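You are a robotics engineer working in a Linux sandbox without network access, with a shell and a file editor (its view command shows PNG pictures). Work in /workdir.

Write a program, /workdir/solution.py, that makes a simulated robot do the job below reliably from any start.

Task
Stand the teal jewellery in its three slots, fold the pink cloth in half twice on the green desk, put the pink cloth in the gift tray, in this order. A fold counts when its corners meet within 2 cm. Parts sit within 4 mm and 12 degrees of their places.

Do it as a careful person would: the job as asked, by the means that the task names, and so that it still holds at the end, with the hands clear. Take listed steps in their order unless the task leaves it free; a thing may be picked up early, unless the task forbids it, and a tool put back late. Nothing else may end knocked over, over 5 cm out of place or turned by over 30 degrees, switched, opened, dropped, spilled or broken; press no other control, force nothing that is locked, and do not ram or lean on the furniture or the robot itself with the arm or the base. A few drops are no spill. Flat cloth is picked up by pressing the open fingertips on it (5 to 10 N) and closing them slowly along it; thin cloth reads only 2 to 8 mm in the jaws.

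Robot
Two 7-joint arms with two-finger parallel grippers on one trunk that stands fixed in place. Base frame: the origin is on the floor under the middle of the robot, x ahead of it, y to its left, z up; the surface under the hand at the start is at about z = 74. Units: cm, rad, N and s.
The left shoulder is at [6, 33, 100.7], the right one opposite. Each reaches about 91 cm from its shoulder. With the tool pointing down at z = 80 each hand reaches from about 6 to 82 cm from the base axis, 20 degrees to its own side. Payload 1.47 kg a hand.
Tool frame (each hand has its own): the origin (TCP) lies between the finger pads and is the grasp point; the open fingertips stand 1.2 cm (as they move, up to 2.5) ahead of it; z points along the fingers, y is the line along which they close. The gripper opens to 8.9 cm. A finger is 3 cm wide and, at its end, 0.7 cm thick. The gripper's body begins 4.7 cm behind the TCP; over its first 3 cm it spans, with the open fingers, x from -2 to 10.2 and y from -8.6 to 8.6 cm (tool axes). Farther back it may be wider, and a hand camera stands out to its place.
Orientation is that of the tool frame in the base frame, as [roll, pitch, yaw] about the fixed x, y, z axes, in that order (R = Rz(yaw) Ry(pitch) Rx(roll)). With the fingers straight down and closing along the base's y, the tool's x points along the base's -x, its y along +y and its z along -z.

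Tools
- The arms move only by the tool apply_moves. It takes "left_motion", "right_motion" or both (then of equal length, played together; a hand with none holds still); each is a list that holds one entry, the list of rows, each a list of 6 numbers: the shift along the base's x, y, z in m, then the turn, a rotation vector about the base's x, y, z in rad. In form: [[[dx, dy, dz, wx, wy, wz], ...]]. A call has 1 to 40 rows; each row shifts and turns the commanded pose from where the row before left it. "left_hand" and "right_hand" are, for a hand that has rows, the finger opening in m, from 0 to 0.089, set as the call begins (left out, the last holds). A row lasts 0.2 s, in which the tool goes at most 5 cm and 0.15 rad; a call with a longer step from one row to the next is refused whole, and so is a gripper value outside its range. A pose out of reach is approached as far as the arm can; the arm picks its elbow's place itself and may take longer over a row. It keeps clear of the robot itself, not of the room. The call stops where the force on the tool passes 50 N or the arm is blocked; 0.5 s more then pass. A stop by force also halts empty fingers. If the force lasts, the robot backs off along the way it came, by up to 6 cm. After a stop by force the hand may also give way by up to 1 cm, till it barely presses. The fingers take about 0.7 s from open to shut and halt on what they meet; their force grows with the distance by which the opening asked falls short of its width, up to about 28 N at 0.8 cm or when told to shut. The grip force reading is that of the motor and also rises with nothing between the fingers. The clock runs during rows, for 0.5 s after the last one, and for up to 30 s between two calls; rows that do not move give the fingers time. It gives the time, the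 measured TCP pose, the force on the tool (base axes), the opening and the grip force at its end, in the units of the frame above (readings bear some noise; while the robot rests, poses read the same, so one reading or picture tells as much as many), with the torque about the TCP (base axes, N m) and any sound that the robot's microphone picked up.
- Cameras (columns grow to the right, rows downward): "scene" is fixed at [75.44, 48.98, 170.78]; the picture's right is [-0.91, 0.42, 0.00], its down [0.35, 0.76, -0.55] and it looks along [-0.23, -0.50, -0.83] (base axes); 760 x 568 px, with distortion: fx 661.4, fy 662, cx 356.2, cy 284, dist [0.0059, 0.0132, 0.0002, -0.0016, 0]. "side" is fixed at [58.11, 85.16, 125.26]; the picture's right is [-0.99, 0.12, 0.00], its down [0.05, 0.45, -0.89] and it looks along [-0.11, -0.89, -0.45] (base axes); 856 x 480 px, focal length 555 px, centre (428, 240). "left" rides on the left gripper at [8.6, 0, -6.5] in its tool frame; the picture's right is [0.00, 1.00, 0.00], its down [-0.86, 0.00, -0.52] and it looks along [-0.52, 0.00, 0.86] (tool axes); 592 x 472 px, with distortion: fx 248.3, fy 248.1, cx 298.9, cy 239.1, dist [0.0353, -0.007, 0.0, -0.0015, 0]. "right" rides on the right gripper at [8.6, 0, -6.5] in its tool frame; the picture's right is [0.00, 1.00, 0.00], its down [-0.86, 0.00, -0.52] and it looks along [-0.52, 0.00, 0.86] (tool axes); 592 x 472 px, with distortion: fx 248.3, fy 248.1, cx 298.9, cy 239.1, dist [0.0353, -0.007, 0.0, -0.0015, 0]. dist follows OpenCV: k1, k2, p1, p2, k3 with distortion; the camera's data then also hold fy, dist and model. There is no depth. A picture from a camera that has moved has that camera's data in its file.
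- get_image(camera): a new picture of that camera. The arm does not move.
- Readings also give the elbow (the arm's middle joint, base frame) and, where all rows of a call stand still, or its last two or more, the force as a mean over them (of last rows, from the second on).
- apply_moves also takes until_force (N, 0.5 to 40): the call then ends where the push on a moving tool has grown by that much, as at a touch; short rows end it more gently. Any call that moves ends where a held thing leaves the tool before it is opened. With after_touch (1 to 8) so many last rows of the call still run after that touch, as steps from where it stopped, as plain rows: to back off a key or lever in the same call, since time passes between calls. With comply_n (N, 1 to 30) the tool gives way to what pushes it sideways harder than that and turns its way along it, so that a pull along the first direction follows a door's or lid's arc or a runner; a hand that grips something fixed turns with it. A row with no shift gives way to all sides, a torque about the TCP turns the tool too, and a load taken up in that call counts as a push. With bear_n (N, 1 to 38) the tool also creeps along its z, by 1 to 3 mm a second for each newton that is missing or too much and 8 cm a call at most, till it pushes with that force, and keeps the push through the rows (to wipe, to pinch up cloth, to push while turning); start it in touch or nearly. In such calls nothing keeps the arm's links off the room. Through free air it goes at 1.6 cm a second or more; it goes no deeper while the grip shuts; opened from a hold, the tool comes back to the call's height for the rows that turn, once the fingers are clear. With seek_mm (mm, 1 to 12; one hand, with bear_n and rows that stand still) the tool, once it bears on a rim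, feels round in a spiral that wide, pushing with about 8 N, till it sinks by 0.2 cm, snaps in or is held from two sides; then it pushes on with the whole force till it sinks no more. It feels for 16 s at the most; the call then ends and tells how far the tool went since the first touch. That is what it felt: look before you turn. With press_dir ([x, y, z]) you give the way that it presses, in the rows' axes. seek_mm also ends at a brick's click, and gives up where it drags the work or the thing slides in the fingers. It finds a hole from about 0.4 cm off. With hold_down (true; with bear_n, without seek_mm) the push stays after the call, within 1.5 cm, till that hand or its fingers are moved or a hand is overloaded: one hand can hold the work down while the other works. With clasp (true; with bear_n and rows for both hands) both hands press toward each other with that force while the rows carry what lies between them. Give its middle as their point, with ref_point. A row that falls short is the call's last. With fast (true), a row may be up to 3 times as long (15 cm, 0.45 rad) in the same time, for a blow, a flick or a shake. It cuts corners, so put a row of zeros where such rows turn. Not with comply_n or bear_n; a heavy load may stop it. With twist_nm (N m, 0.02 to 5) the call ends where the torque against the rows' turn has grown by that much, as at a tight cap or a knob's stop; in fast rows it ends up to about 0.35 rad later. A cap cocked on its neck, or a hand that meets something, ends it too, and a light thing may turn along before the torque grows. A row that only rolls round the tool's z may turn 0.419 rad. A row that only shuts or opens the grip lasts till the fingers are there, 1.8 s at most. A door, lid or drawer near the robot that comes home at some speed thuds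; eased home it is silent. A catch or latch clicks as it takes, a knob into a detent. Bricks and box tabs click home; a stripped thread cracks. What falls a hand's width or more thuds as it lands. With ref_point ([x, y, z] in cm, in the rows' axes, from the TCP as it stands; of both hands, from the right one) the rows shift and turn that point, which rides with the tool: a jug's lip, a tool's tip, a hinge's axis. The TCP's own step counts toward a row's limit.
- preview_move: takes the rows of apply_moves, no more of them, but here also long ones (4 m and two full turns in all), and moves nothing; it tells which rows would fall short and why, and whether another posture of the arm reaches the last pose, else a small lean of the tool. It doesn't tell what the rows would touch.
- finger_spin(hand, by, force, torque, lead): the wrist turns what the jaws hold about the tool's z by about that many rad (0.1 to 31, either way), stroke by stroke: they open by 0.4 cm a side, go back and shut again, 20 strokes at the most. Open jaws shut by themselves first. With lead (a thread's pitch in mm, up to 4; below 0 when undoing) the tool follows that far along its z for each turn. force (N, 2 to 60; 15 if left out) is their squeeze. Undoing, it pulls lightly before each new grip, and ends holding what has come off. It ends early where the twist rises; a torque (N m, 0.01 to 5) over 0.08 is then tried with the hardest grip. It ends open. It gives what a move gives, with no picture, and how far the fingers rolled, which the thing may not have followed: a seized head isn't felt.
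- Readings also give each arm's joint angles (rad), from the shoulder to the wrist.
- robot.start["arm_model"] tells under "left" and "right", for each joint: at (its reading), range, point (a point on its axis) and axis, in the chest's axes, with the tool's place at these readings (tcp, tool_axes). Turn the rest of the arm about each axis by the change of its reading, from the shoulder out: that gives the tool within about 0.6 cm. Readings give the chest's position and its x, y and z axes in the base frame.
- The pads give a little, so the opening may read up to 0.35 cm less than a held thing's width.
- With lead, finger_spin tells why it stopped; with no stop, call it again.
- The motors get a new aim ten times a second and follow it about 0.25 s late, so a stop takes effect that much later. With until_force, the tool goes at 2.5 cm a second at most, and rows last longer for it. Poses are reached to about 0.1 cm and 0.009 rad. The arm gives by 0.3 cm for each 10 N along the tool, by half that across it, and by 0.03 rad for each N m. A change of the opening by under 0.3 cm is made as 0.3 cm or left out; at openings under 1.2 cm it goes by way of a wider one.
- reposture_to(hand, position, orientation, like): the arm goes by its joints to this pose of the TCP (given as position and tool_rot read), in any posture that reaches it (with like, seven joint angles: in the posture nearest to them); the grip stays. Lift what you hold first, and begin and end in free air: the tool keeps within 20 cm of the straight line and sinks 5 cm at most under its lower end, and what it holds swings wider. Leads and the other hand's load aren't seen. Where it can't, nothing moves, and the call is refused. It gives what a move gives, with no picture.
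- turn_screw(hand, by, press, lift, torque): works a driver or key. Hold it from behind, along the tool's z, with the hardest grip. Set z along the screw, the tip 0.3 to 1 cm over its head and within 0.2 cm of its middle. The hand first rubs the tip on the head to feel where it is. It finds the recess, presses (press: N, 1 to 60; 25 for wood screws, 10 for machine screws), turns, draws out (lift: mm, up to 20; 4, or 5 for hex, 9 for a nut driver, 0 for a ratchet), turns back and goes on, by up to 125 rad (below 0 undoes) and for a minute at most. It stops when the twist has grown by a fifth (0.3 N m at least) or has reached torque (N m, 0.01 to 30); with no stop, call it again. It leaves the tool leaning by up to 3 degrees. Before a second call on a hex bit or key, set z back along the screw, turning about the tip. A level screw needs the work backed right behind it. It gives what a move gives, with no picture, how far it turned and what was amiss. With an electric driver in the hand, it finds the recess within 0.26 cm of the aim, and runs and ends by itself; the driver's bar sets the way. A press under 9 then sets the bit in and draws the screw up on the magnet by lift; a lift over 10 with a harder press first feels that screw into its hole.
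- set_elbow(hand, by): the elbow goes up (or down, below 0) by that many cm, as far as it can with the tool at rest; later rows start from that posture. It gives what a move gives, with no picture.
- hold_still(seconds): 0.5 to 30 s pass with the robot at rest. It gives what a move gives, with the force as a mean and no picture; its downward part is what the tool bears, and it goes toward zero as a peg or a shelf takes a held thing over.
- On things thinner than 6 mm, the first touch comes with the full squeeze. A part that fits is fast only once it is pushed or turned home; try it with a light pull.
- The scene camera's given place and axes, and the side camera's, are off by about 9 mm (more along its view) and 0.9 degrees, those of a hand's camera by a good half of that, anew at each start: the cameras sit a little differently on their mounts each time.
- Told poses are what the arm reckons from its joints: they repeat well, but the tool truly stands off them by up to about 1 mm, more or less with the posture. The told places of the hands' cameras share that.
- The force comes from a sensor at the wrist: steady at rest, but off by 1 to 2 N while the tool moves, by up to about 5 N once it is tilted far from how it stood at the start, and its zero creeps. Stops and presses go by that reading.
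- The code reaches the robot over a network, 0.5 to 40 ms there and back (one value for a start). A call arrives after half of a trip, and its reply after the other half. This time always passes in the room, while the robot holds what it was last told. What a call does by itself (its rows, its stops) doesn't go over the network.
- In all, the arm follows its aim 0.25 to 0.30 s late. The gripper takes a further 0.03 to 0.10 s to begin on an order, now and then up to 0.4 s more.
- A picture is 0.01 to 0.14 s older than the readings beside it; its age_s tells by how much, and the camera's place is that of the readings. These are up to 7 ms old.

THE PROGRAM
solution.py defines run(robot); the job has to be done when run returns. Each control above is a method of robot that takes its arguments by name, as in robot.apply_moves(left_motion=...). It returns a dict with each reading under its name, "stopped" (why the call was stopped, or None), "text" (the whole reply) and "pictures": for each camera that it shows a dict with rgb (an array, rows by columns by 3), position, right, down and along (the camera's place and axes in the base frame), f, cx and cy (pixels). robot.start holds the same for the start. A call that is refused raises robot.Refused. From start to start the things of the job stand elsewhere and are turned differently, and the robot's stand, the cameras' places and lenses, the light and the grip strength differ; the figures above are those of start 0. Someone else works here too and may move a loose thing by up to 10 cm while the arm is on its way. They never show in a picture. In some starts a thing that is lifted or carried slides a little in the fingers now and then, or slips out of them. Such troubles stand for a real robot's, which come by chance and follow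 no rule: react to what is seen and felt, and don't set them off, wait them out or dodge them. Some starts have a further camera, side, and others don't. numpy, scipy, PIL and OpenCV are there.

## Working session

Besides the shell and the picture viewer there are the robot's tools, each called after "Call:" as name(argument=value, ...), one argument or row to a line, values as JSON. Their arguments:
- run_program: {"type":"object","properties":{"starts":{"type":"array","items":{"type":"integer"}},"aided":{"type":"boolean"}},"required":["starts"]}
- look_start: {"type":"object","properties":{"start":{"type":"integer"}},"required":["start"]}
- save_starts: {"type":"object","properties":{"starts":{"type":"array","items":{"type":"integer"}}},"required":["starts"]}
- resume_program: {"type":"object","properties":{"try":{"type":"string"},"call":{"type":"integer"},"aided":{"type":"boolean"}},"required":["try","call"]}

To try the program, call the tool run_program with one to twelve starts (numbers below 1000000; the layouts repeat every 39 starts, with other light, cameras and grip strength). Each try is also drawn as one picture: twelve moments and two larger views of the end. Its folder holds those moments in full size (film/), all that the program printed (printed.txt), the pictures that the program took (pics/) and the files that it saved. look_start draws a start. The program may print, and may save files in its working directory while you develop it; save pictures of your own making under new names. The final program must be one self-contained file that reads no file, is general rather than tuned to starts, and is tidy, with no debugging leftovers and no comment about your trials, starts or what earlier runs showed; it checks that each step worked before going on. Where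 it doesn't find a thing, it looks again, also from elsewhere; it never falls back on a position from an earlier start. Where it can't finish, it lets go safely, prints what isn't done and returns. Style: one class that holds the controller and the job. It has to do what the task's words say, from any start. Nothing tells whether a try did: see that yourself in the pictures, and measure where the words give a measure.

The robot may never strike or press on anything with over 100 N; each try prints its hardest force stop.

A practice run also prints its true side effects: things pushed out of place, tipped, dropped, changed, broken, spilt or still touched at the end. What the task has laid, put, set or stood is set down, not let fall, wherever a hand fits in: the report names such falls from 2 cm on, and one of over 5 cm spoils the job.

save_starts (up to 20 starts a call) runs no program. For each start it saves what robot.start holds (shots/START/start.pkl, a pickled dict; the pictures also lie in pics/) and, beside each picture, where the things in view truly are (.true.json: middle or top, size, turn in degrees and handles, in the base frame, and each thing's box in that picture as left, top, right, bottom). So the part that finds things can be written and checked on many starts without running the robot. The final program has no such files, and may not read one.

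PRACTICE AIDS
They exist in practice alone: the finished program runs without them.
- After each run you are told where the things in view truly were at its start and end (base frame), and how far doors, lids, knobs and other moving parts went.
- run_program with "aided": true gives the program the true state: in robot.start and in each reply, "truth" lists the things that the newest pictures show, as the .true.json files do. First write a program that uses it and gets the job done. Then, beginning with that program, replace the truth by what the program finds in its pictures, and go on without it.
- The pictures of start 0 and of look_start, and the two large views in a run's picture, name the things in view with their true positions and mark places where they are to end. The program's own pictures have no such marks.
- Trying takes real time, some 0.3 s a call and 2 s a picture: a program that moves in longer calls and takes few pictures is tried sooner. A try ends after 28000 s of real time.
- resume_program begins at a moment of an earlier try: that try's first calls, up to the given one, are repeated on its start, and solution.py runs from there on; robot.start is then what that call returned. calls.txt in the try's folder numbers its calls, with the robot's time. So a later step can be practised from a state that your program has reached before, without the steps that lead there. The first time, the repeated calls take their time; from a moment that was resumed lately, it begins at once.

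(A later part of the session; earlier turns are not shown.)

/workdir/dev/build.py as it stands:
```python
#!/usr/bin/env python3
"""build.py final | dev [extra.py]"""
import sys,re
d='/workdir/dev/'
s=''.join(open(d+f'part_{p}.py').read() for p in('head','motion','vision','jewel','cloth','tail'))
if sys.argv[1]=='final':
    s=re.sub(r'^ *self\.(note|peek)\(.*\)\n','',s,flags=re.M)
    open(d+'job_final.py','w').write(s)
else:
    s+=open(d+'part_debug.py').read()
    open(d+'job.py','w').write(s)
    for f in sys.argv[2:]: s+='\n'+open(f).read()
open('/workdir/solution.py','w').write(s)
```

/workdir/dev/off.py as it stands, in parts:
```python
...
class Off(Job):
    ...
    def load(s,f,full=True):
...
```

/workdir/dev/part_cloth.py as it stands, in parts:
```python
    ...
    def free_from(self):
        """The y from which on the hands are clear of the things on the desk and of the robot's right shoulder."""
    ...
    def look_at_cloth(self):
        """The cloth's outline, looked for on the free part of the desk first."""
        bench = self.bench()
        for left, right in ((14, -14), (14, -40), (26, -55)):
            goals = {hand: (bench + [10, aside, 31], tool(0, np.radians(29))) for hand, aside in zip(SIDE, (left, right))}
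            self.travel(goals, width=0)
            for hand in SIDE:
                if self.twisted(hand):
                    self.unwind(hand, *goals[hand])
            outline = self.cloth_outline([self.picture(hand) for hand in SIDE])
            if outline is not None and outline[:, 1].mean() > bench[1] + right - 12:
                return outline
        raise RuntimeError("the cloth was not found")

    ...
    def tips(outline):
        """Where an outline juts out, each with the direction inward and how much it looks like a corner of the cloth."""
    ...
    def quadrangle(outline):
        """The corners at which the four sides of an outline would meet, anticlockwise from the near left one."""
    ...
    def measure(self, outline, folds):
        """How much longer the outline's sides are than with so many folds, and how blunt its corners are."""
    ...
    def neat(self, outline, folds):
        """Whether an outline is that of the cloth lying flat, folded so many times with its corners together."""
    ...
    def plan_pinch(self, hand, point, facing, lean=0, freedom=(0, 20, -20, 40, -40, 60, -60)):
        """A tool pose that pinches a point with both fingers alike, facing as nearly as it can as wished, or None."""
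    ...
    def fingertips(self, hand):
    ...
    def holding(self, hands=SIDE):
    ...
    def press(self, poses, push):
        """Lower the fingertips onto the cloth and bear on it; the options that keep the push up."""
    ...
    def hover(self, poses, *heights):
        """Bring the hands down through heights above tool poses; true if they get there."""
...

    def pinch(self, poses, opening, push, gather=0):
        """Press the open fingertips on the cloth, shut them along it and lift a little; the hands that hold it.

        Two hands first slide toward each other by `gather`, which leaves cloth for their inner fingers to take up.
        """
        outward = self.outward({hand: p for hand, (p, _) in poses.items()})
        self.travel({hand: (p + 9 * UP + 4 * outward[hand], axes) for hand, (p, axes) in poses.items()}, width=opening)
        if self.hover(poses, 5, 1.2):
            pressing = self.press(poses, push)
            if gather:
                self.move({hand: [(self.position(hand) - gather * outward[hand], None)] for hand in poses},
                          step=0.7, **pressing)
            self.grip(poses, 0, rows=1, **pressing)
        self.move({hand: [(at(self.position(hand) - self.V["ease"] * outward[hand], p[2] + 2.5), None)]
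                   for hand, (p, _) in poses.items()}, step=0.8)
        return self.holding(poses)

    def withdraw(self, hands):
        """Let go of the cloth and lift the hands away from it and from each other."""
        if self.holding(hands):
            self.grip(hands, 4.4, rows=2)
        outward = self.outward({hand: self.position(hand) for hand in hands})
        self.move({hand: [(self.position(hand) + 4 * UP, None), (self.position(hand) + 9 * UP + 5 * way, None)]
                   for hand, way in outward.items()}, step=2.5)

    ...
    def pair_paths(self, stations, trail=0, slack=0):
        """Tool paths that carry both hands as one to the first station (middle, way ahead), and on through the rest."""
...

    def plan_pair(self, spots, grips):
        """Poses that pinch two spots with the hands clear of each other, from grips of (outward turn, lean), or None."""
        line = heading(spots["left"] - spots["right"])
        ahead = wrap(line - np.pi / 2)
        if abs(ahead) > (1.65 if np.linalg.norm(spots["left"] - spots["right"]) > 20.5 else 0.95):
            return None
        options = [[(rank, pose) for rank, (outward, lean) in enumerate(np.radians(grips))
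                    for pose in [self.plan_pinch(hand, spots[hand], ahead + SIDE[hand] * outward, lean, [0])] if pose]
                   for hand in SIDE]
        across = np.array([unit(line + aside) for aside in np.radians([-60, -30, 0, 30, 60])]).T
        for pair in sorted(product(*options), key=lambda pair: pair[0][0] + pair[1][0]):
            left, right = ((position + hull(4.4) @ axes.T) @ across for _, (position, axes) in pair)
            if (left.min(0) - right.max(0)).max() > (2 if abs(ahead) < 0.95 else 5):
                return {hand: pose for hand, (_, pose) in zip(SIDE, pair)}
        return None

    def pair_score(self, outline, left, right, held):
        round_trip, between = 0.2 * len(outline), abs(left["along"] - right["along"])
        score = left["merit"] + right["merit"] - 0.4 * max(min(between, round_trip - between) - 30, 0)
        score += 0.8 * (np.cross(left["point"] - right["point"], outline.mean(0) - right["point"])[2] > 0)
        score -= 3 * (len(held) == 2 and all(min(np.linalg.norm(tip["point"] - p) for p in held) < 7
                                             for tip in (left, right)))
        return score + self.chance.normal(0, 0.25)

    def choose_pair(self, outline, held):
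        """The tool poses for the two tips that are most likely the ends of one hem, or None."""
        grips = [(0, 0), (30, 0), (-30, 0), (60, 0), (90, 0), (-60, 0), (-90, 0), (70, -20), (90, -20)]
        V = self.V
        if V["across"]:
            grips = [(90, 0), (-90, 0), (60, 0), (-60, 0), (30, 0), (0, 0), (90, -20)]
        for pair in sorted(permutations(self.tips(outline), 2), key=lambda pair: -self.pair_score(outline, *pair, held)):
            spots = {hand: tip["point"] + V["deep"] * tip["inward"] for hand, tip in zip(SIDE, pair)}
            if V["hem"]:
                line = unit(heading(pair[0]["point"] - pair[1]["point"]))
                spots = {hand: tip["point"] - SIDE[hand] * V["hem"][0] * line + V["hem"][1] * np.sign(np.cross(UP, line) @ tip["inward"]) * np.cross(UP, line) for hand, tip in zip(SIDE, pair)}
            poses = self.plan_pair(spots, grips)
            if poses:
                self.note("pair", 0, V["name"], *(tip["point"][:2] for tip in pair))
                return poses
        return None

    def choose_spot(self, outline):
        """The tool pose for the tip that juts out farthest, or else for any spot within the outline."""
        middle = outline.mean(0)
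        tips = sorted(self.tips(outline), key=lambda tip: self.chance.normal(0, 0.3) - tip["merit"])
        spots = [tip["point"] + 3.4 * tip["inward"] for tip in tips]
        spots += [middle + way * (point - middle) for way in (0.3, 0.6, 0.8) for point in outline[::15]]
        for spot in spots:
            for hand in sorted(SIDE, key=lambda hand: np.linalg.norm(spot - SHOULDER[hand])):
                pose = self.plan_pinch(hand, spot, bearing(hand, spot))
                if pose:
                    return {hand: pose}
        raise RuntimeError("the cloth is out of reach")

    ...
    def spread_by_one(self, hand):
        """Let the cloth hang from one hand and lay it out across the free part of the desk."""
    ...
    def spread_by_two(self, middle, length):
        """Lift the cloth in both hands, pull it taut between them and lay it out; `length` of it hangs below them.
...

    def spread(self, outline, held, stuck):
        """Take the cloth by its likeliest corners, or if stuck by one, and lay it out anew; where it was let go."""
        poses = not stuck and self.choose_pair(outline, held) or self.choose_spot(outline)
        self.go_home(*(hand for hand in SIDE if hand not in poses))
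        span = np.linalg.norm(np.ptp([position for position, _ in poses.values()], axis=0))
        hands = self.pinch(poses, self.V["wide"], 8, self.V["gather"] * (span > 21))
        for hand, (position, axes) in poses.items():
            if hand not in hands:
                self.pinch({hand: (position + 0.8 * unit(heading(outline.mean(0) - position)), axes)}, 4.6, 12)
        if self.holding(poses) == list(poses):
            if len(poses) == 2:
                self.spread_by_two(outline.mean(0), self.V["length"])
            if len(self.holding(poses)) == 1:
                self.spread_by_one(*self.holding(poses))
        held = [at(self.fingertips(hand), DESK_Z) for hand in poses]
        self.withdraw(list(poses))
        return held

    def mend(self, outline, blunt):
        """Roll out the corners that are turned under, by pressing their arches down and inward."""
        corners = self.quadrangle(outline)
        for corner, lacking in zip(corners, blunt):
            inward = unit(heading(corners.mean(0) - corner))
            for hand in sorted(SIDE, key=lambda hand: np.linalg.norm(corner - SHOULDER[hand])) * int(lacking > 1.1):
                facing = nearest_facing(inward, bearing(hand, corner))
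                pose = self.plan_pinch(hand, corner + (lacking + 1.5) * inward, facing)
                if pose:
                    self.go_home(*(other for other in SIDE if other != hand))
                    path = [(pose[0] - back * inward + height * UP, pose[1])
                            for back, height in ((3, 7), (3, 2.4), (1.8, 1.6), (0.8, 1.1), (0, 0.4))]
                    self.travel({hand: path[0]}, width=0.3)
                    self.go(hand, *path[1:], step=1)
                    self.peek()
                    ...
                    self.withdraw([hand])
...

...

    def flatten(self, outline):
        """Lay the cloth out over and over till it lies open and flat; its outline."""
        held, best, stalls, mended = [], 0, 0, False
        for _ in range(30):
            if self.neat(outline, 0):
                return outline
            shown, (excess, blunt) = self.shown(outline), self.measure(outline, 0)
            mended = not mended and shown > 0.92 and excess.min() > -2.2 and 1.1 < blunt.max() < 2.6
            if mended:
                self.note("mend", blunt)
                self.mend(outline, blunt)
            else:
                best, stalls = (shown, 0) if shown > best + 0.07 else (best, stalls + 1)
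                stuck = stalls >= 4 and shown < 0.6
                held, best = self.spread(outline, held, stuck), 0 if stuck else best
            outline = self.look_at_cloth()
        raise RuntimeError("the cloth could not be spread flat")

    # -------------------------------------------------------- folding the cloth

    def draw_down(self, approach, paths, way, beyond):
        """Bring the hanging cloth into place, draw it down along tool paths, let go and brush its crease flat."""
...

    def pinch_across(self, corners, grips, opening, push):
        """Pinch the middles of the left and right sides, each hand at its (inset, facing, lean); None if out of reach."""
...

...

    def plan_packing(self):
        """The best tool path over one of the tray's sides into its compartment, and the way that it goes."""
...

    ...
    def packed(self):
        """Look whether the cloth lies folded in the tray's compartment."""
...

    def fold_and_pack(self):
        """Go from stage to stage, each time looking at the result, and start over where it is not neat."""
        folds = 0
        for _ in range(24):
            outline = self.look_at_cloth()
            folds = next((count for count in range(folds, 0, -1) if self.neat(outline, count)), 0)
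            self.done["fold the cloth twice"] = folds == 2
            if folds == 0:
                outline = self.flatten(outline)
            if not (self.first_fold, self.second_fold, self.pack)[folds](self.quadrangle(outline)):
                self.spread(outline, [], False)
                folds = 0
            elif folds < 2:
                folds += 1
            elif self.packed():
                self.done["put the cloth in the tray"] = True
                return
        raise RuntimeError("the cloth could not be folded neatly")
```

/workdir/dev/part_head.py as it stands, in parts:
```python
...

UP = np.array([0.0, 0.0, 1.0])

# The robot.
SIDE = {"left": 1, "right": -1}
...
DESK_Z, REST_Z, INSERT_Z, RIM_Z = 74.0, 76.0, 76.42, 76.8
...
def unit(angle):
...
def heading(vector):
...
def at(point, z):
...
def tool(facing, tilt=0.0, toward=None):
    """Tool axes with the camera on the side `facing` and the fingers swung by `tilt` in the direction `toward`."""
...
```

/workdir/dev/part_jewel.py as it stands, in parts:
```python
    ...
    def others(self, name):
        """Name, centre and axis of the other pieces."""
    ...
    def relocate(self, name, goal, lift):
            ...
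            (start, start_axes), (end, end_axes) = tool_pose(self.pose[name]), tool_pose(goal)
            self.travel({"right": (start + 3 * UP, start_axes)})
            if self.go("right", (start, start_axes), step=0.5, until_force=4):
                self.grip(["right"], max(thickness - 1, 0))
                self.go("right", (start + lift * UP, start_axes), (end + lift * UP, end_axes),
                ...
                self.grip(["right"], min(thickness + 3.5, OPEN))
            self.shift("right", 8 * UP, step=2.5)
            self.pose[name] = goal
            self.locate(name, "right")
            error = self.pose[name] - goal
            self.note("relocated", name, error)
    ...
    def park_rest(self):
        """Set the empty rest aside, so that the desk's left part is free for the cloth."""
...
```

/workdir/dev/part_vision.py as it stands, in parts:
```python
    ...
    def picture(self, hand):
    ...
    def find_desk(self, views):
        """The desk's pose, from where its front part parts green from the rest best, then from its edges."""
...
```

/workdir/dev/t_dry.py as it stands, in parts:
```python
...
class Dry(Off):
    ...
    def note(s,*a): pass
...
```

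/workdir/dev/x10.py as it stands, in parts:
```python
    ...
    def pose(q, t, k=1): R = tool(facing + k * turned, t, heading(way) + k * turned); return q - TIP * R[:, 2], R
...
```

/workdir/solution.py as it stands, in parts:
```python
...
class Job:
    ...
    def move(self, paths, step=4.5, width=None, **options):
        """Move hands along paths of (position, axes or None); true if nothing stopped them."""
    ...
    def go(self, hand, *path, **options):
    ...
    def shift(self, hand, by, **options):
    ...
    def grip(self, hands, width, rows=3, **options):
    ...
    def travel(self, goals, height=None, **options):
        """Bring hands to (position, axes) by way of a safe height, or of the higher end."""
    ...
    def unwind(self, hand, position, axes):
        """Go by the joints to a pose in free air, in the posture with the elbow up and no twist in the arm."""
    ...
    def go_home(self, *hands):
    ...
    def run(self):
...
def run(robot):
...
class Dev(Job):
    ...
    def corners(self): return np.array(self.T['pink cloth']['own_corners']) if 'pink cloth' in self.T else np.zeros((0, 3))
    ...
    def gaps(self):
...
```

```bash
cd /workdir/dev; sed -n 25,177p part_jewel.py; sed -n 197,325p part_jewel.py
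```

```text
    def silhouette(self, view, name, centre, axis):
        mask, pixels = np.zeros(view["teal"].shape, np.uint8), self.rims(view, name, centre, axis)
        if (pixels > -999).all():
            cv2.fillConvexPoly(mask, cv2.convexHull(np.int32(pixels * 16)), 1, shift=4)
        return mask > 0

    def likeness(self, view, name, centre, axis):
        """How much of the piece's silhouette is teal, less what is teal just outside it."""
        shape = self.silhouette(view, name, centre, axis)
        border = grow(shape, 5) & ~grow(shape, 1)
        return (view["teal"][shape].sum() - view["teal"][border].sum()) / (shape.sum() + 1)

    def teal_blobs(self, view, name):
        """The pixels of each teal patch that is not one of the other pieces."""
        teal = view["teal"].copy()
        for other in self.others(name):
            teal &= ~grow(self.silhouette(view, *other), 4)
        count, labels = cv2.connectedComponents(grow(teal, 4).astype(np.uint8))
        blobs = [np.argwhere(teal & (labels == label))[:, ::-1] for label in range(1, count)]
        return [blob for blob in blobs if len(blob) > 25]

    def fit_piece(self, views, name, near, shape, starts):
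        """Fit `shape`, a function from parameters to centre and axis, to the teal patch nearest to a point."""
        compass = np.array([unit(a)[:2] for a in np.arange(24) * np.pi / 12]).T
        extents = []
        for view in views:
            spot = self.project(view, near)
            blobs = [b for b in self.teal_blobs(view, name) if np.linalg.norm(b - spot, axis=1).min() < 90]
            if not blobs:
                return None
            extents.append((max(blobs, key=len) @ compass).max(0) + 0.7)

        def misfits(x):
            return np.concatenate([(self.rims(view, name, *shape(x)) @ compass).max(0) - extent
                                   for view, extent in zip(views, extents)])

        rough = [least_squares(misfits, start, loss="soft_l1", max_nfev=30).x for start in starts]
        best = min((least_squares(misfits, x, loss="cauchy", max_nfev=30) for x in rough), key=lambda fit: fit.cost)
        self.note("fit", name, best.x, np.median(np.abs(best.fun)))
        return best.x if np.median(np.abs(best.fun)) < 2 else None

    def spot_stray(self, name, near):
        """Roughly where a piece lies that is neither held nor on the rest: looked for near a point, then all over."""
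        desk = self.pose["desk"]
        target = at(near, DESK_Z)
        poses = [("right", self.viewpoint("right", target, bearing("right", target), 24))]
        poses += [(hand, self.overview(hand, desk[1] + y)) for hand, y in (("right", -8), ("right", -30), ("left", 22))]
        for hand, goal in poses:
            if hand == "left":
                self.go_home("right")
            self.travel({hand: goal}, width=OPEN)
            view = self.picture(hand)
            grid = self.from_above(view, desk[:2] - DESK_HALF, desk[:2] + DESK_HALF, 0.4, DESK_Z + 1.5)[0].reshape(-1, 3)
            pixels = self.project(view, grid)
            for blob in sorted(self.teal_blobs(view, name), key=len, reverse=True):
                apart = np.linalg.norm(pixels - (blob.min(0) + blob.max(0)) / 2, axis=1)
                if apart.min() < 8:
                    return grid[np.argmin(apart)]
        raise RuntimeError(f"the {name} was not found")

    def find_stray(self, name, near):
        """Centre and axis of a stray piece, and the hand that looked at it."""
        def shape(x):
            return x[:3], np.cos(x[4]) * unit(x[3]) + np.sin(x[4]) * UP

        for _ in range(3):
            near = self.spot_stray(name, near)
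            hand = "left" if spare_reach("left", at(near, 84), tool(0)) > 2 else "right"
            self.go_home("right" if hand == "left" else "left")
            views = []
            for facing in bearing(hand, near) + np.array([-1.0, 1.0]):
                self.travel({hand: self.viewpoint(hand, near, facing, 14)}, width=OPEN)
                views.append(self.picture(hand))
            starts = [np.r_[near, yaw, rise] for yaw in np.arange(4) * np.pi / 4 for rise in (0, 1.3)]
            found = self.fit_piece(views, name, near, shape, starts)
            if found is not None:
                centre, axis = shape(found)
                return centre, axis * np.copysign(1, axis[2]), hand
        raise RuntimeError(f"how the {name} lies could not be made out")

    # ------------------------------------------------------- moving the pieces

    def holds(self, hand, width):
        return abs(self.opening(hand) - width + 0.1) < 0.3

    def take(self, hand, position, axes, width, opening):
        """Come down over a thing of that width, grip it and lift it a little; the pose it was gripped at, or None."""
        self.travel({hand: (position + 3.5 * UP, axes)}, width=opening)
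        self.go(hand, (position, axes), step=0.5, until_force=3)
        gripped = self.position(hand), self.axes(hand)
        if self.arrived(hand, position, 0.45):
            self.grip([hand], max(width - 0.8, 0))
        self.shift(hand, 2.5 * UP, step=1.25)
        if self.holds(hand, width) and self.now[hand + "_gripper_force"] > 6:
            return gripped
        self.shift(hand, 6 * UP, width=opening)
        return None

    def face_pose(self, name, centre, facing, tilt):
        """The tool pose that takes a standing piece by its faces, no deeper than its slot will allow."""
        piece, axes = PIECES[name], tool(facing, tilt)
        clear = REST_Z + 0.45 - piece["stand"][2] + FINGER * np.sin(abs(tilt))
        return centre - (TIP + max(piece["radius"] - 2, clear / np.cos(tilt))) * axes[:, 2], axes

    def plan_piece(self, name, *places):
        """The least tilt that reaches the piece at all places (centre, axis), their facings, and what it spares."""
        def best(centre, axis, tilt):
            return max((min(self.spare("right", *self.face_pose(name, centre, facing, tilt), opening, 3), 3),
                        np.cos(facing - bearing("right", centre)), facing)
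                       for facing in heading(axis) + np.array([1, -1]) * np.pi / 2)

        opening, plans = PIECES[name]["width"] + 2.4, []
        for tilt in np.radians(np.arange(0, 21 if name == "ring" else 36, 5)):
            spares, _, facings = zip(*(best(*place_, tilt) for place_ in places))
            plans.append((tilt, facings, min(*spares, 1.0)))
        return max(plans, key=lambda plan: plan[2])

    def look_closely(self, thing, position, axes, back, height, **options):
        """Hover near a tool pose and refine the thing's pose; the picture, or None if the thing has moved."""
        hover = position - back * axes[:, 0] - height * axes[:, 2]
        self.travel({"right": (hover, axes)}, height=position[2] + 4, **options)
        self.call("hold_still", seconds=0.5)
        view = self.picture("right")
        pose = self.fit(view, thing, self.pose[thing], (0.6, 0.3, 0.15))
        if pose is None:
            return None
        self.pose[thing] = pose
        return view

    def on_rest(self, name):
        """Look whether the piece stands on the rest, and where the rest is now."""
        for _ in range(3):
            tilt, facings, _ = self.plan_piece(name, self.stand(name), self.seat(name))
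            pose = self.face_pose(name, self.stand(name)[0], facings[0], tilt)
            view = self.look_closely("rest", *pose, 1, 10, width=PIECES[name]["width"] + 2.4)
            if view is not None and self.likeness(view, name, *self.stand(name)) > 0.4:
                return True
            before = self.pose["rest"]
            self.locate("rest", "right")
            if view is not None and np.linalg.norm(self.pose["rest"] - before) < 0.5:
                break
        return False

    def take_by_faces(self, name, centre, axis):
        """Take a standing piece; its centre in the tool frame, or None."""
        tilt, facings, _ = self.plan_piece(name, (centre, axis), self.seat(name))
        width = PIECES[name]["width"]
        position, axes = self.face_pose(name, centre, facings[0], tilt)
        opening = next((o for o in width + np.array([2.4, 1.4]) if self.headroom(name, position, axes, o) > 0), width + 0.7)
        gripped = self.take("right", position, axes, width, opening)
        return gripped and (centre - gripped[0]) @ gripped[1] * [1, 0, 1]

    def take_across(self, hand, name, centre, axis):
        """Take a piece across its diameter, sticking out at the side; its centre in the tool frame, or None."""
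        radius, width = PIECES[name]["radius"], PIECES[name]["width"]
        opening, options = min(2 * radius + 1.4, OPEN), []
        low = centre[2] - max(width / 2 - 0.15, 0.3 if axis[2] < 0.95 else 0)
        for facing in heading(axis) + np.radians(np.arange(0, 360, 10 if axis[2] > 0.95 else 180)):
            for tilt in np.radians([0, 15, 30]):
                axes = tool(facing, tilt)
                tips = at(centre + (1.1 if radius < FINGER else 0.5) * unit(facing), low + FINGER * np.sin(tilt) / 2)
                position = tips - tip_at(2 * radius) * axes[:, 2]
                spare = self.spare(hand, position, axes, opening, 4)
                options.append((min(spare, 1), min(self.headroom(name, position, axes, opening), -0.1), -tilt,
                                np.cos(facing - bearing(hand, centre)), facing, position))
        _, _, tilt, _, facing, position = max(options, key=lambda option: option[:4])
        gripped = self.take(hand, position, tool(facing, -tilt), 2 * radius, opening)
        return gripped and (centre - gripped[0]) @ gripped[1] * [1, 0, 1]

    def set_down(self, hand, name):
        """Lay the held piece on a free part of the desk that both hands reach; where it was laid."""
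        desk = self.pose["desk"]
        spots = np.mgrid[-20:-10:2.0, -20:35:2.0, 0:1].reshape(3, -1).T + at(desk, 82)
        room = np.minimum(gap_to_box(self.pose["tray"], TRAY_HALF, spots), gap_to_box(self.pose["rest"], REST_HALF, spots))
        spot = max(zip(spots, room), key=lambda s: min(s[1], *(spare_reach(h, s[0], tool(0)) + 3 for h in SIDE)))[0]
        self.travel({hand: (spot, tool(bearing(hand, spot)))}, height=86)
        self.go(hand, (at(spot, DESK_Z), None), step=0.5, until_force=2)
        self.grip([hand], min(self.opening(hand) + 1.5, OPEN))
        self.shift(hand, 9 * UP)
        return spot

    def hand_over(self, name, offset):
        """Pass a piece that the left hand holds across to the right hand, by its faces; its centre there, or None."""
        radius, width = PIECES[name]["radius"], PIECES[name]["width"]
        middle = np.array([max(self.pose["desk"][0] - 11, 44), 0, 87.5])
        giving, taking = tool(np.pi / 2, -np.pi / 4), tool(0, np.pi / 4, np.pi / 2)
        taken = np.array([0, 0, TIP + max(radius - 2, 0.6)])
        self.travel({"right": (middle - taking @ (taken + [0, 0, 9]), taking)}, width=width + 2)
        self.travel({"left": (middle - giving @ offset, giving)})
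        if self.holds("left", 2 * radius):
            goal = self.position("left") + self.axes("left") @ offset - taking @ taken
            self.go("right", (goal - 2 * taking[:, 2], taking))
            self.go("right", (goal, taking), step=0.3, until_force=3)
            self.grip(["right"], max(width - 0.8, 0))
        passed = self.holds("right", width)
        if passed:
            self.grip(["left"], min(2 * radius + 1.5, OPEN), rows=2)
        else:
            self.grip(["right"], width + 2)
        self.move({hand: [(self.position(hand) + [0, SIDE[hand] * 8, 1], None)] for hand in SIDE})
        if self.holds("left", 2 * radius):
            self.go_home("right")
            self.set_down("left", name)
        self.go_home("left")
        return taken if passed else None

    def take_stray(self, name, near):
        """Get a stray piece into the right hand, by its faces; its centre in the tool frame, or None."""
        centre, axis, hand = self.find_stray(name, near)
        self.note("stray", name, centre, axis, hand)
        if axis[2] < 0.55:
            self.go_home("left")
            return self.take_by_faces(name, centre, axis)
        offset = self.take_across(hand, name, centre, axis)
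        if offset is not None and hand == "left" and self.axes(hand)[:, 2] @ -axis > 0.97:
            return self.hand_over(name, offset)
        if offset is not None:
            self.set_down(hand, name)
        self.go_home("left")
        return None

    def feel_into_slot(self, name, home, axes):
        """Lower the held piece at and beside its slot till it sinks in; true if it does.

        The piece may have slid in the fingers, so its depth is measured from the highest touch.
        """
        centre, axis = self.seat(name)
        width, depth = PIECES[name]["width"], INSERT_Z - centre[2] + PIECES[name]["radius"]
        level = home[2] + depth
        self.go("right", (at(home, level + 4), axes), (at(home, level + 1.6), axes), step=3)
        for aside in (0, 0.07, -0.07, 0.7, 0, 0.07, -0.07, 0.14, -0.14, 0.21, -0.21):
            self.go("right", (at(home + aside * axis, self.position("right")[2]), axes), step=0.5)
            self.go("right", (at(home + aside * axis, home[2] - 0.8), axes), step=0.25, until_force=5)
            self.note("touch", aside, self.position("right") - home, self.force("right"))
            if not self.holds("right", width):
                return False
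            if self.position("right")[2] < level - 0.45 * depth:
                return True
            level = max(level, self.position("right")[2])
            self.shift("right", (depth + 0.4) * UP, step=1)
        return False

    def insert(self, name, offset):
        """Stand the held piece in its slot and let go; stops short if it slips out on the way."""
        width, tilt = PIECES[name]["width"], np.arccos(min(-self.axes("right")[2, 2], 1))
        if tilt > np.radians(37) or self.plan_piece(name, self.seat(name))[0] > tilt:
            tilt = self.plan_piece(name, self.seat(name))[0]
        for along in (0, 0, 0.6, -0.6):
            centre, axis = self.seat(name)
            facing = max(heading(axis) + np.array([1, -1]) * np.pi / 2, key=lambda facing: (
                min(self.spare("right", centre - tool(facing, tilt) @ offset, tool(facing, tilt), width, 3), 3),
                np.cos(facing - bearing("right", centre))))
            view = self.look_closely("tray", centre - tool(facing, tilt) @ offset, tool(facing, tilt), 4, 8)
            if not self.holds("right", width):
                return
            if view is None:
                self.locate("tray", "right")
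                continue
            centre, axis = self.seat(name)
            axes = tool(nearest_facing(axis, facing), tilt)
            if self.feel_into_slot(name, centre + along * np.cross(axis, UP) - axes @ offset, axes):
                self.grip(["right"], width + 2)
            if not self.holds("right", width):
                self.shift("right", 4 * UP, step=2)
                return
        self.set_down("right", name)

    def in_slot(self, name):
        """Look whether the piece stands in its slot."""
        tilt, facings, _ = self.plan_piece(name, self.seat(name))
        for _ in range(2):
            view = self.look_closely("tray", *self.face_pose(name, self.seat(name)[0], facings[0], tilt), 4, 9)
            if view is not None:
                self.note("in slot", name, self.likeness(view, name, *self.seat(name)))
                return self.likeness(view, name, *self.seat(name)) > 0.55
            self.locate("tray", "right")
        return False

    def stand_piece(self, name):
        """Bring a piece from the rest to its slot, and from wherever it gets to if it slips."""
        left_rest = False
```

```bash
cd /workdir; python3 - <<'E'
import glob,pickle,numpy as np
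for d in sorted(glob.glob('runs/06[34]*')+glob.glob('runs/059*')):
    prev=None;out=[]
    for f in sorted(glob.glob(d+'/p[0-9]*.pkl')):
        P=pickle.load(open(f,'rb')); T=P['truth']
        cur={n[:4]:np.array(T[n]['centre'][:2]) for n in('blue gift tray','jewellery rest','pink cloth') if n in T}
        if prev:
            for n in cur:
                if n in prev and np.linalg.norm(cur[n]-prev[n])>1.5 and (n!='pink' or not seen_top): out.append(f"{n}@{P['state']['clock']:.0f}:{np.linalg.norm(cur[n]-prev[n]):.0f}")
        seen_top='rest' in P['origin']
        prev=cur
    print(d[5:],*out)
E
```

```text
059_start200 jewe@50:36
059_start201 jewe@55:44
059_start202 jewe@62:57
059_start203 jewe@51:40
059_start204 jewe@50:22
059_start205 jewe@54:52
059_start206 jewe@54:35
059_start207 jewe@59:39 jewe@102:30 jewe@151:18 jewe@186:9 jewe@230:6
059_start208 jewe@50:37
059_start209 jewe@56:48
059_start210 jewe@54:45
059_start211 jewe@55:57
063_start105 jewe@138:56
063_start130 jewe@136:37 jewe@182:3
063_start131 blue@46:4 jewe@179:57
063_start212 jewe@138:40
063_start213 jewe@152:53
063_start214 jewe@153:29
063_start215 jewe@168:61
063_start216 jewe@137:52
063_start217 jewe@153:54
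063_start218 jewe@136:53
063_start219 jewe@147:44
063_start220 jewe@146:25
064_start221 jewe@50:53
064_start222 blue@77:6 blue@105:6 jewe@105:55
064_start223 jewe@54:44
064_start224 jewe@52:38
064_start225
064_start226 jewe@52:36
064_start227 jewe@54:56
064_start228 jewe@54:59
064_start229 jewe@56:62
064_start230 jewe@52:41
064_start231 jewe@56:65
064_start243 jewe@48:22
```

```bash
cd /workdir/dev; cp part_cloth.py old_cloth_075.py; python3 - <<'E'
p='part_cloth.py'; s=open(p).read()
def rep(a,b):
    global s
    assert s.count(a)==1,(s.count(a),a); s=s.replace(a,b)
def between(a,b,new):
    global s
    i=s.index(a); k=s.index(b,i); s=s[:i]+new+s[k:]
between('    def pinch(self','    def withdraw','''    def pinch(self, poses, opening, push, gather=0, thickest=1.8):
        """Press the open fingertips on the cloth, shut them along it and lift a little; the hands that hold it.

        Two hands first slide toward each other by `gather`, which leaves cloth for their inner fingers to take up.
        Where the fingers jam wider than `thickest`, they stroke the cloth flat again.
        """
        outward = self.outward({hand: p for hand, (p, _) in poses.items()})
        self.travel({hand: (p + 9 * UP + 4 * outward[hand], axes) for hand, (p, axes) in poses.items()}, width=opening)
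        if self.hover(poses, 5, 1.2):
            pressing = self.press(poses, push)
            if gather:
                self.move({hand: [(self.position(hand) - gather * outward[hand], None)] for hand in poses},
                          step=0.7, **pressing)
            self.grip(poses, 0, rows=1, **pressing)
            self.note("shut", *map(self.opening, poses))
            if thickest < max(map(self.opening, poses)) < 1.8:
                self.grip(poses, opening + 1, rows=6, **pressing)
        self.move({hand: [(at(self.position(hand) - 0.4 * outward[hand], p[2] + 2.5), None)]
                   for hand, (p, _) in poses.items()}, step=0.8)
        return [hand for hand in self.holding(poses) if self.opening(hand) > 0.17]

''')
between('    def pair_score','    def choose_spot','''    def pair_score(self, outline, left, right, held):
        """How likely two tips are the ends of one hem; the two that were held last are put behind others."""
        round_trip, between = 0.2 * len(outline), abs(left["along"] - right["along"])
        score = left["merit"] + right["merit"] - 0.4 * max(min(between, round_trip - between) - 30, 0)
        score += 0.8 * (np.cross(left["point"] - right["point"], outline.mean(0) - right["point"])[2] > 0)
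        score -= 3 * (len(held) == 2 and all(min(np.linalg.norm(tip["point"] - p) for p in held) < 7
                                             for tip in (left, right)))
        return score + self.chance.normal(0, 0.25)

    def choose_pair(self, outline, held, inset):
        """The tool poses within the two tips that are most likely the ends of one hem, or None."""
        for pair in sorted(permutations(self.tips(outline), 2), key=lambda pair: -self.pair_score(outline, *pair, held)):
            poses = self.plan_pair({hand: tip["point"] + inset * tip["inward"] for hand, tip in zip(SIDE, pair)})
            if poses:
                self.note("pair", 0, "x", *(tip["point"][:2] for tip in pair))
                return poses
        return None

''')
rep('''    def plan_pair(self, spots, grips):
        """Poses that pinch two spots with the hands clear of each other, from grips of (outward turn, lean), or None."""
''','''    def plan_pair(self, spots):
        """Poses that pinch two spots, with the hands turned and leaning so that they clear each other, or None."""
        grips = [(0, 0), (30, 0), (-30, 0), (60, 0), (90, 0), (-60, 0), (-90, 0), (70, -20), (90, -20)]
''')
between('    def spread(self','    def mend','''    def spread(self, outline, held=(), stalls=0):
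        """Take the cloth by its likeliest corners, or if stuck by one, and lay it out anew; where it was let go.

        The narrower the pinch, the likelier it takes only one of several layers.
        """
        shown = self.shown(outline)
        inset, opening = 3.4 if shown > 0.6 else 2.4, 4.6 if shown > 0.85 else 4 - 0.35 * min(stalls, 2)
        stuck = stalls % 5 == 4 and shown < 0.6
        poses = not stuck and self.choose_pair(outline, held, inset) or self.choose_spot(outline)
        self.go_home(*(hand for hand in SIDE if hand not in poses))
        span = np.linalg.norm(np.ptp([position for position, _ in poses.values()], axis=0))
        self.note("opening", opening)
        hands = self.pinch(poses, opening, 8, 2 * (span > 21 and shown > 0.6))
        for hand, (position, axes) in poses.items():
            if hand not in hands:
                self.pinch({hand: (position + 0.8 * unit(heading(outline.mean(0) - position)), axes)}, 4.6, 12)
        if self.holding(poses) == list(poses):
            if len(poses) == 2:
                self.spread_by_two(outline.mean(0), 30 - inset)
            if len(self.holding(poses)) == 1:
                self.spread_by_one(*self.holding(poses))
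        held = [at(self.fingertips(hand), DESK_Z) for hand in poses]
        self.withdraw(list(poses))
        return held

''')
between('    def flatten','    # -------------------------------------------------------- folding','''    def flatten(self, outline):
        """Lay the cloth out over and over till it lies open and flat; its outline."""
        held, best, stalls, mended = [], 0, 0, False
        while not self.neat(outline, 0):
            shown, (excess, blunt) = self.shown(outline), self.measure(outline, 0)
            mended = not mended and shown > 0.92 and excess.min() > -2.2 and 1.1 < blunt.max() < 2.6
            if mended:
                self.note("mend", blunt)
                self.mend(outline, blunt)
            else:
                stalls = 0 if shown > best + 0.07 or shown < best - 0.3 else stalls + 1
                held, best = self.spread(outline, held, stalls), best if stalls else shown
            outline = self.look_at_cloth()
        return outline

''')
rep('''        bench = self.bench()
        for left, right in ((14''','''        if self.now["clock"] > PATIENCE:
            raise RuntimeError("the cloth does not come out neat")
        bench = self.bench()
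        for left, right in ((14''')
between('    def pinch_across','    def plan_packing','''    def plan_across(self, corners, grips):
        """Poses that pinch the middles of the left and right sides, with each hand at its (inset, facing, lean), or None."""
        ends = dict(left=(corners[0] + corners[3]) / 2, right=(corners[1] + corners[2]) / 2)
        line = unit(heading(ends["left"] - ends["right"]))
        poses = {hand: self.plan_pinch(hand, ends[hand] - SIDE[hand] * inset * line, heading(facing * line), lean,
                                       (0, 10, -10, 20, -20)) for hand, (inset, facing, lean) in zip(SIDE, grips)}
        return None if None in poses.values() else poses

    def first_fold(self, corners):
        """Lift the cloth by the middles of two hems, turn it a quarter and draw it down to the right, doubled."""
        poses = self.plan_across(corners, [(2.3, 1, 0), (2.3, 1, 0)])
        if poses and self.pinch(poses, 4, 7) == list(SIDE):
            end, way = at((self.bench()[0] + 17, self.free_from() + 9), DESK_Z), -np.pi / 2
            stations = [(end + [0, left, height], way)
                        for left, height in ((26, 15.3), (17, 11.8), (12, 8.3), (4, 2), (0, 1.2))]
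            self.draw_down(*self.pair_paths(stations, np.radians(25)), way, 4)
        elif poses:
            self.withdraw(SIDE)
        return bool(poses)

    def second_fold(self, corners):
        """Lift the strip by the middles of its long sides and draw it over the desk's front edge, doubled."""
        poses = (self.plan_across(corners, [(2.4, 1, 0), (2, -1, -0.37)])
                 or self.plan_across(corners, [(2.4, 1, -0.37), (2, -1, 0)]))
        if poses and self.pinch(poses, 4.9, 8, thickest=0.85) == list(SIDE):
            edge = at((self.bench()[0], self.free_from() + 13), DESK_Z)
            stations = [(edge + [ahead, 0, height], 0)
                        for ahead, height in ((-3.5, 15.5), (-3.5, 8), (3, 7), (11, 3), (17, 1.2))]
            self.draw_down(*self.pair_paths(stations), 0, 0)
        elif poses:
            self.withdraw(SIDE)
        return bool(poses)

''')
rep('''        V = self.V
        crease''','''        crease''')
rep('V["ti"]','0.3'); rep('V["tw"]','4.5'); rep('V["th"]','0.35'); rep('V["tb"]','2')
between('    def fold_and_pack','\0' if 0 else '        raise RuntimeError("the cloth could not be folded neatly")\n','''    def fold_and_pack(self):
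        """Go from stage to stage, each time looking at the result, and start over where it is not neat."""
        folds = 0
        while not self.done["put the cloth in the tray"]:
            outline = self.look_at_cloth()
            folds = next((count for count in range(folds, 0, -1) if self.neat(outline, count)), 0)
            self.done["fold the cloth twice"] = folds == 2
            if folds == 0:
                outline = self.flatten(outline)
            if not (self.first_fold, self.second_fold, self.pack)[folds](self.quadrangle(outline)):
                self.spread(outline)
                folds = 0
            elif folds < 2:
                folds += 1
            else:
                self.done["put the cloth in the tray"] = self.packed()
''')
rep('        raise RuntimeError("the cloth could not be folded neatly")\n','')
assert 'self.V' not in s and 'V[' not in s
open(p,'w').write(s)

p='part_head.py'; s=open(p).read()
rep('''UP = np.array([0.0, 0.0, 1.0])
''','''UP = np.array([0.0, 0.0, 1.0])
PATIENCE = 5400  # seconds after which the cloth is given up
''')
open(p,'w').write(s)

p='part_jewel.py'; s=open(p).read()
rep('''            self.travel({"right": (start + 3 * UP, start_axes)})
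            if self.go("right", (start, start_axes), step=0.5, until_force=4):
''','''            if (self.travel({"right": (start + 3 * UP, start_axes)})
                    and self.go("right", (start, start_axes), step=0.5, until_force=4)):
''')
rep('''            self.shift("right", 8 * UP, step=2.5)
            self.pose[name] = goal
''','''                self.pose[name] = goal
            self.shift("right", 8 * UP, step=2.5)
''')
open(p,'w').write(s)

p='part_vision.py'; s=open(p).read()
rep('''        for hand in SIDE:
            self.unwind(hand, np.array([36, 22 * SIDE[hand], 105.0]), tool(0, np.radians(20)))
            views.append(self.picture(hand))
        desk = self.find_desk(views)
        if desk is None:
            raise RuntimeError("the desk was not found")
''','''        for ahead, aside, tilt in ((36, 22, 20), (32, 32, 35), (44, 16, 10)):
            for hand in SIDE:
                self.unwind(hand, np.array([ahead, aside * SIDE[hand], 105.0]), tool(0, np.radians(tilt)))
                views.append(self.picture(hand))
            desk = self.find_desk(views)
            if desk is not None:
                break
        else:
            raise RuntimeError("the desk was not found")
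''')
open(p,'w').write(s)
E
cat > x17.py <<'E'
class Enough(Exception): pass
LIMIT = 800
def rel(j):
    C = j.corners(); return f"{(C - C.mean(0))[:, :2].round(1).tolist()} z {np.round(C[:, 2] - 74, 1)} max {max(j.gaps())}"
def wrap_stage(j, name, st):
    f = getattr(j, name)
    def g(*a, **k):
        st['folding'] = name in ('first_fold', 'second_fold', 'pack')
        j.note('R', name, 'begin', j.gaps()); r = f(*a, **k); j.note('R', name, 'end', r if isinstance(r, (bool, np.bool_)) else '', rel(j))
        G = j.gaps(); j.story.append({'first_fold': f'F1={sorted(G)[1]}', 'second_fold': f'F2={max(G)}', 'pack': f'P={max(G)}', 'packed': str(r), 'mend': 'm', 'spread': ''}[name]); return r
    setattr(j, name, g)
def MAIN(j):
    look = j.look_at_cloth; st = dict(folding=False)
    def limited():
        if j.now['clock'] > LIMIT + 100 * st['folding']: raise Enough
        return look()
    j.look_at_cloth = limited
    for n in ('first_fold', 'second_fold', 'pack', 'packed', 'mend', 'spread'): wrap_stage(j, n, st)
    def tell(*a): print(' '.join(str(x) for x in (*j.story, *a) if x != '').replace(' 0.', ' .')); j.story.clear()
    try:
        j.run(); tell('OK', round(j.now['clock']))
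        if j.now['clock'] < LIMIT - 200:
            j.park_rest()
            while True: j.done = dict.fromkeys(j.done, False); j.fold_and_pack(); tell('OK', round(j.now['clock']))
    except Enough: tell()
E
python3 build.py dev; python3 t_dry.py | head; python3 build.py dev x17.py; python3 -m pyflakes ../solution.py 2>&1 | head; python3 -c "import ast;ast.parse(open('../solution.py').read())"
```

```text
9 [50. 21.] room 22 ["f1 clear 1.0 ('r', '[55.  3. 78.]', '[ 0.3  0.4 -0.8]', 0)"]
10 [35.  7.] room 22 ["f1 clear 0.8 ('r', '[ 40. -10.  77.]', '[-0.   0.4 -0.9]', 0)"]
11 [25. 14.] room 22 ["f1 clear 0.8 ('l', '[54.  0. 77.]', '[-0.   0.4 -0.9]', 0)"]
16 [30. 16.] room 20 ["f1 clear 0.8 ('l', '[59.  0. 77.]', '[-0.   0.4 -0.9]', 0)"]
python3.13: No module named pyflakes
```

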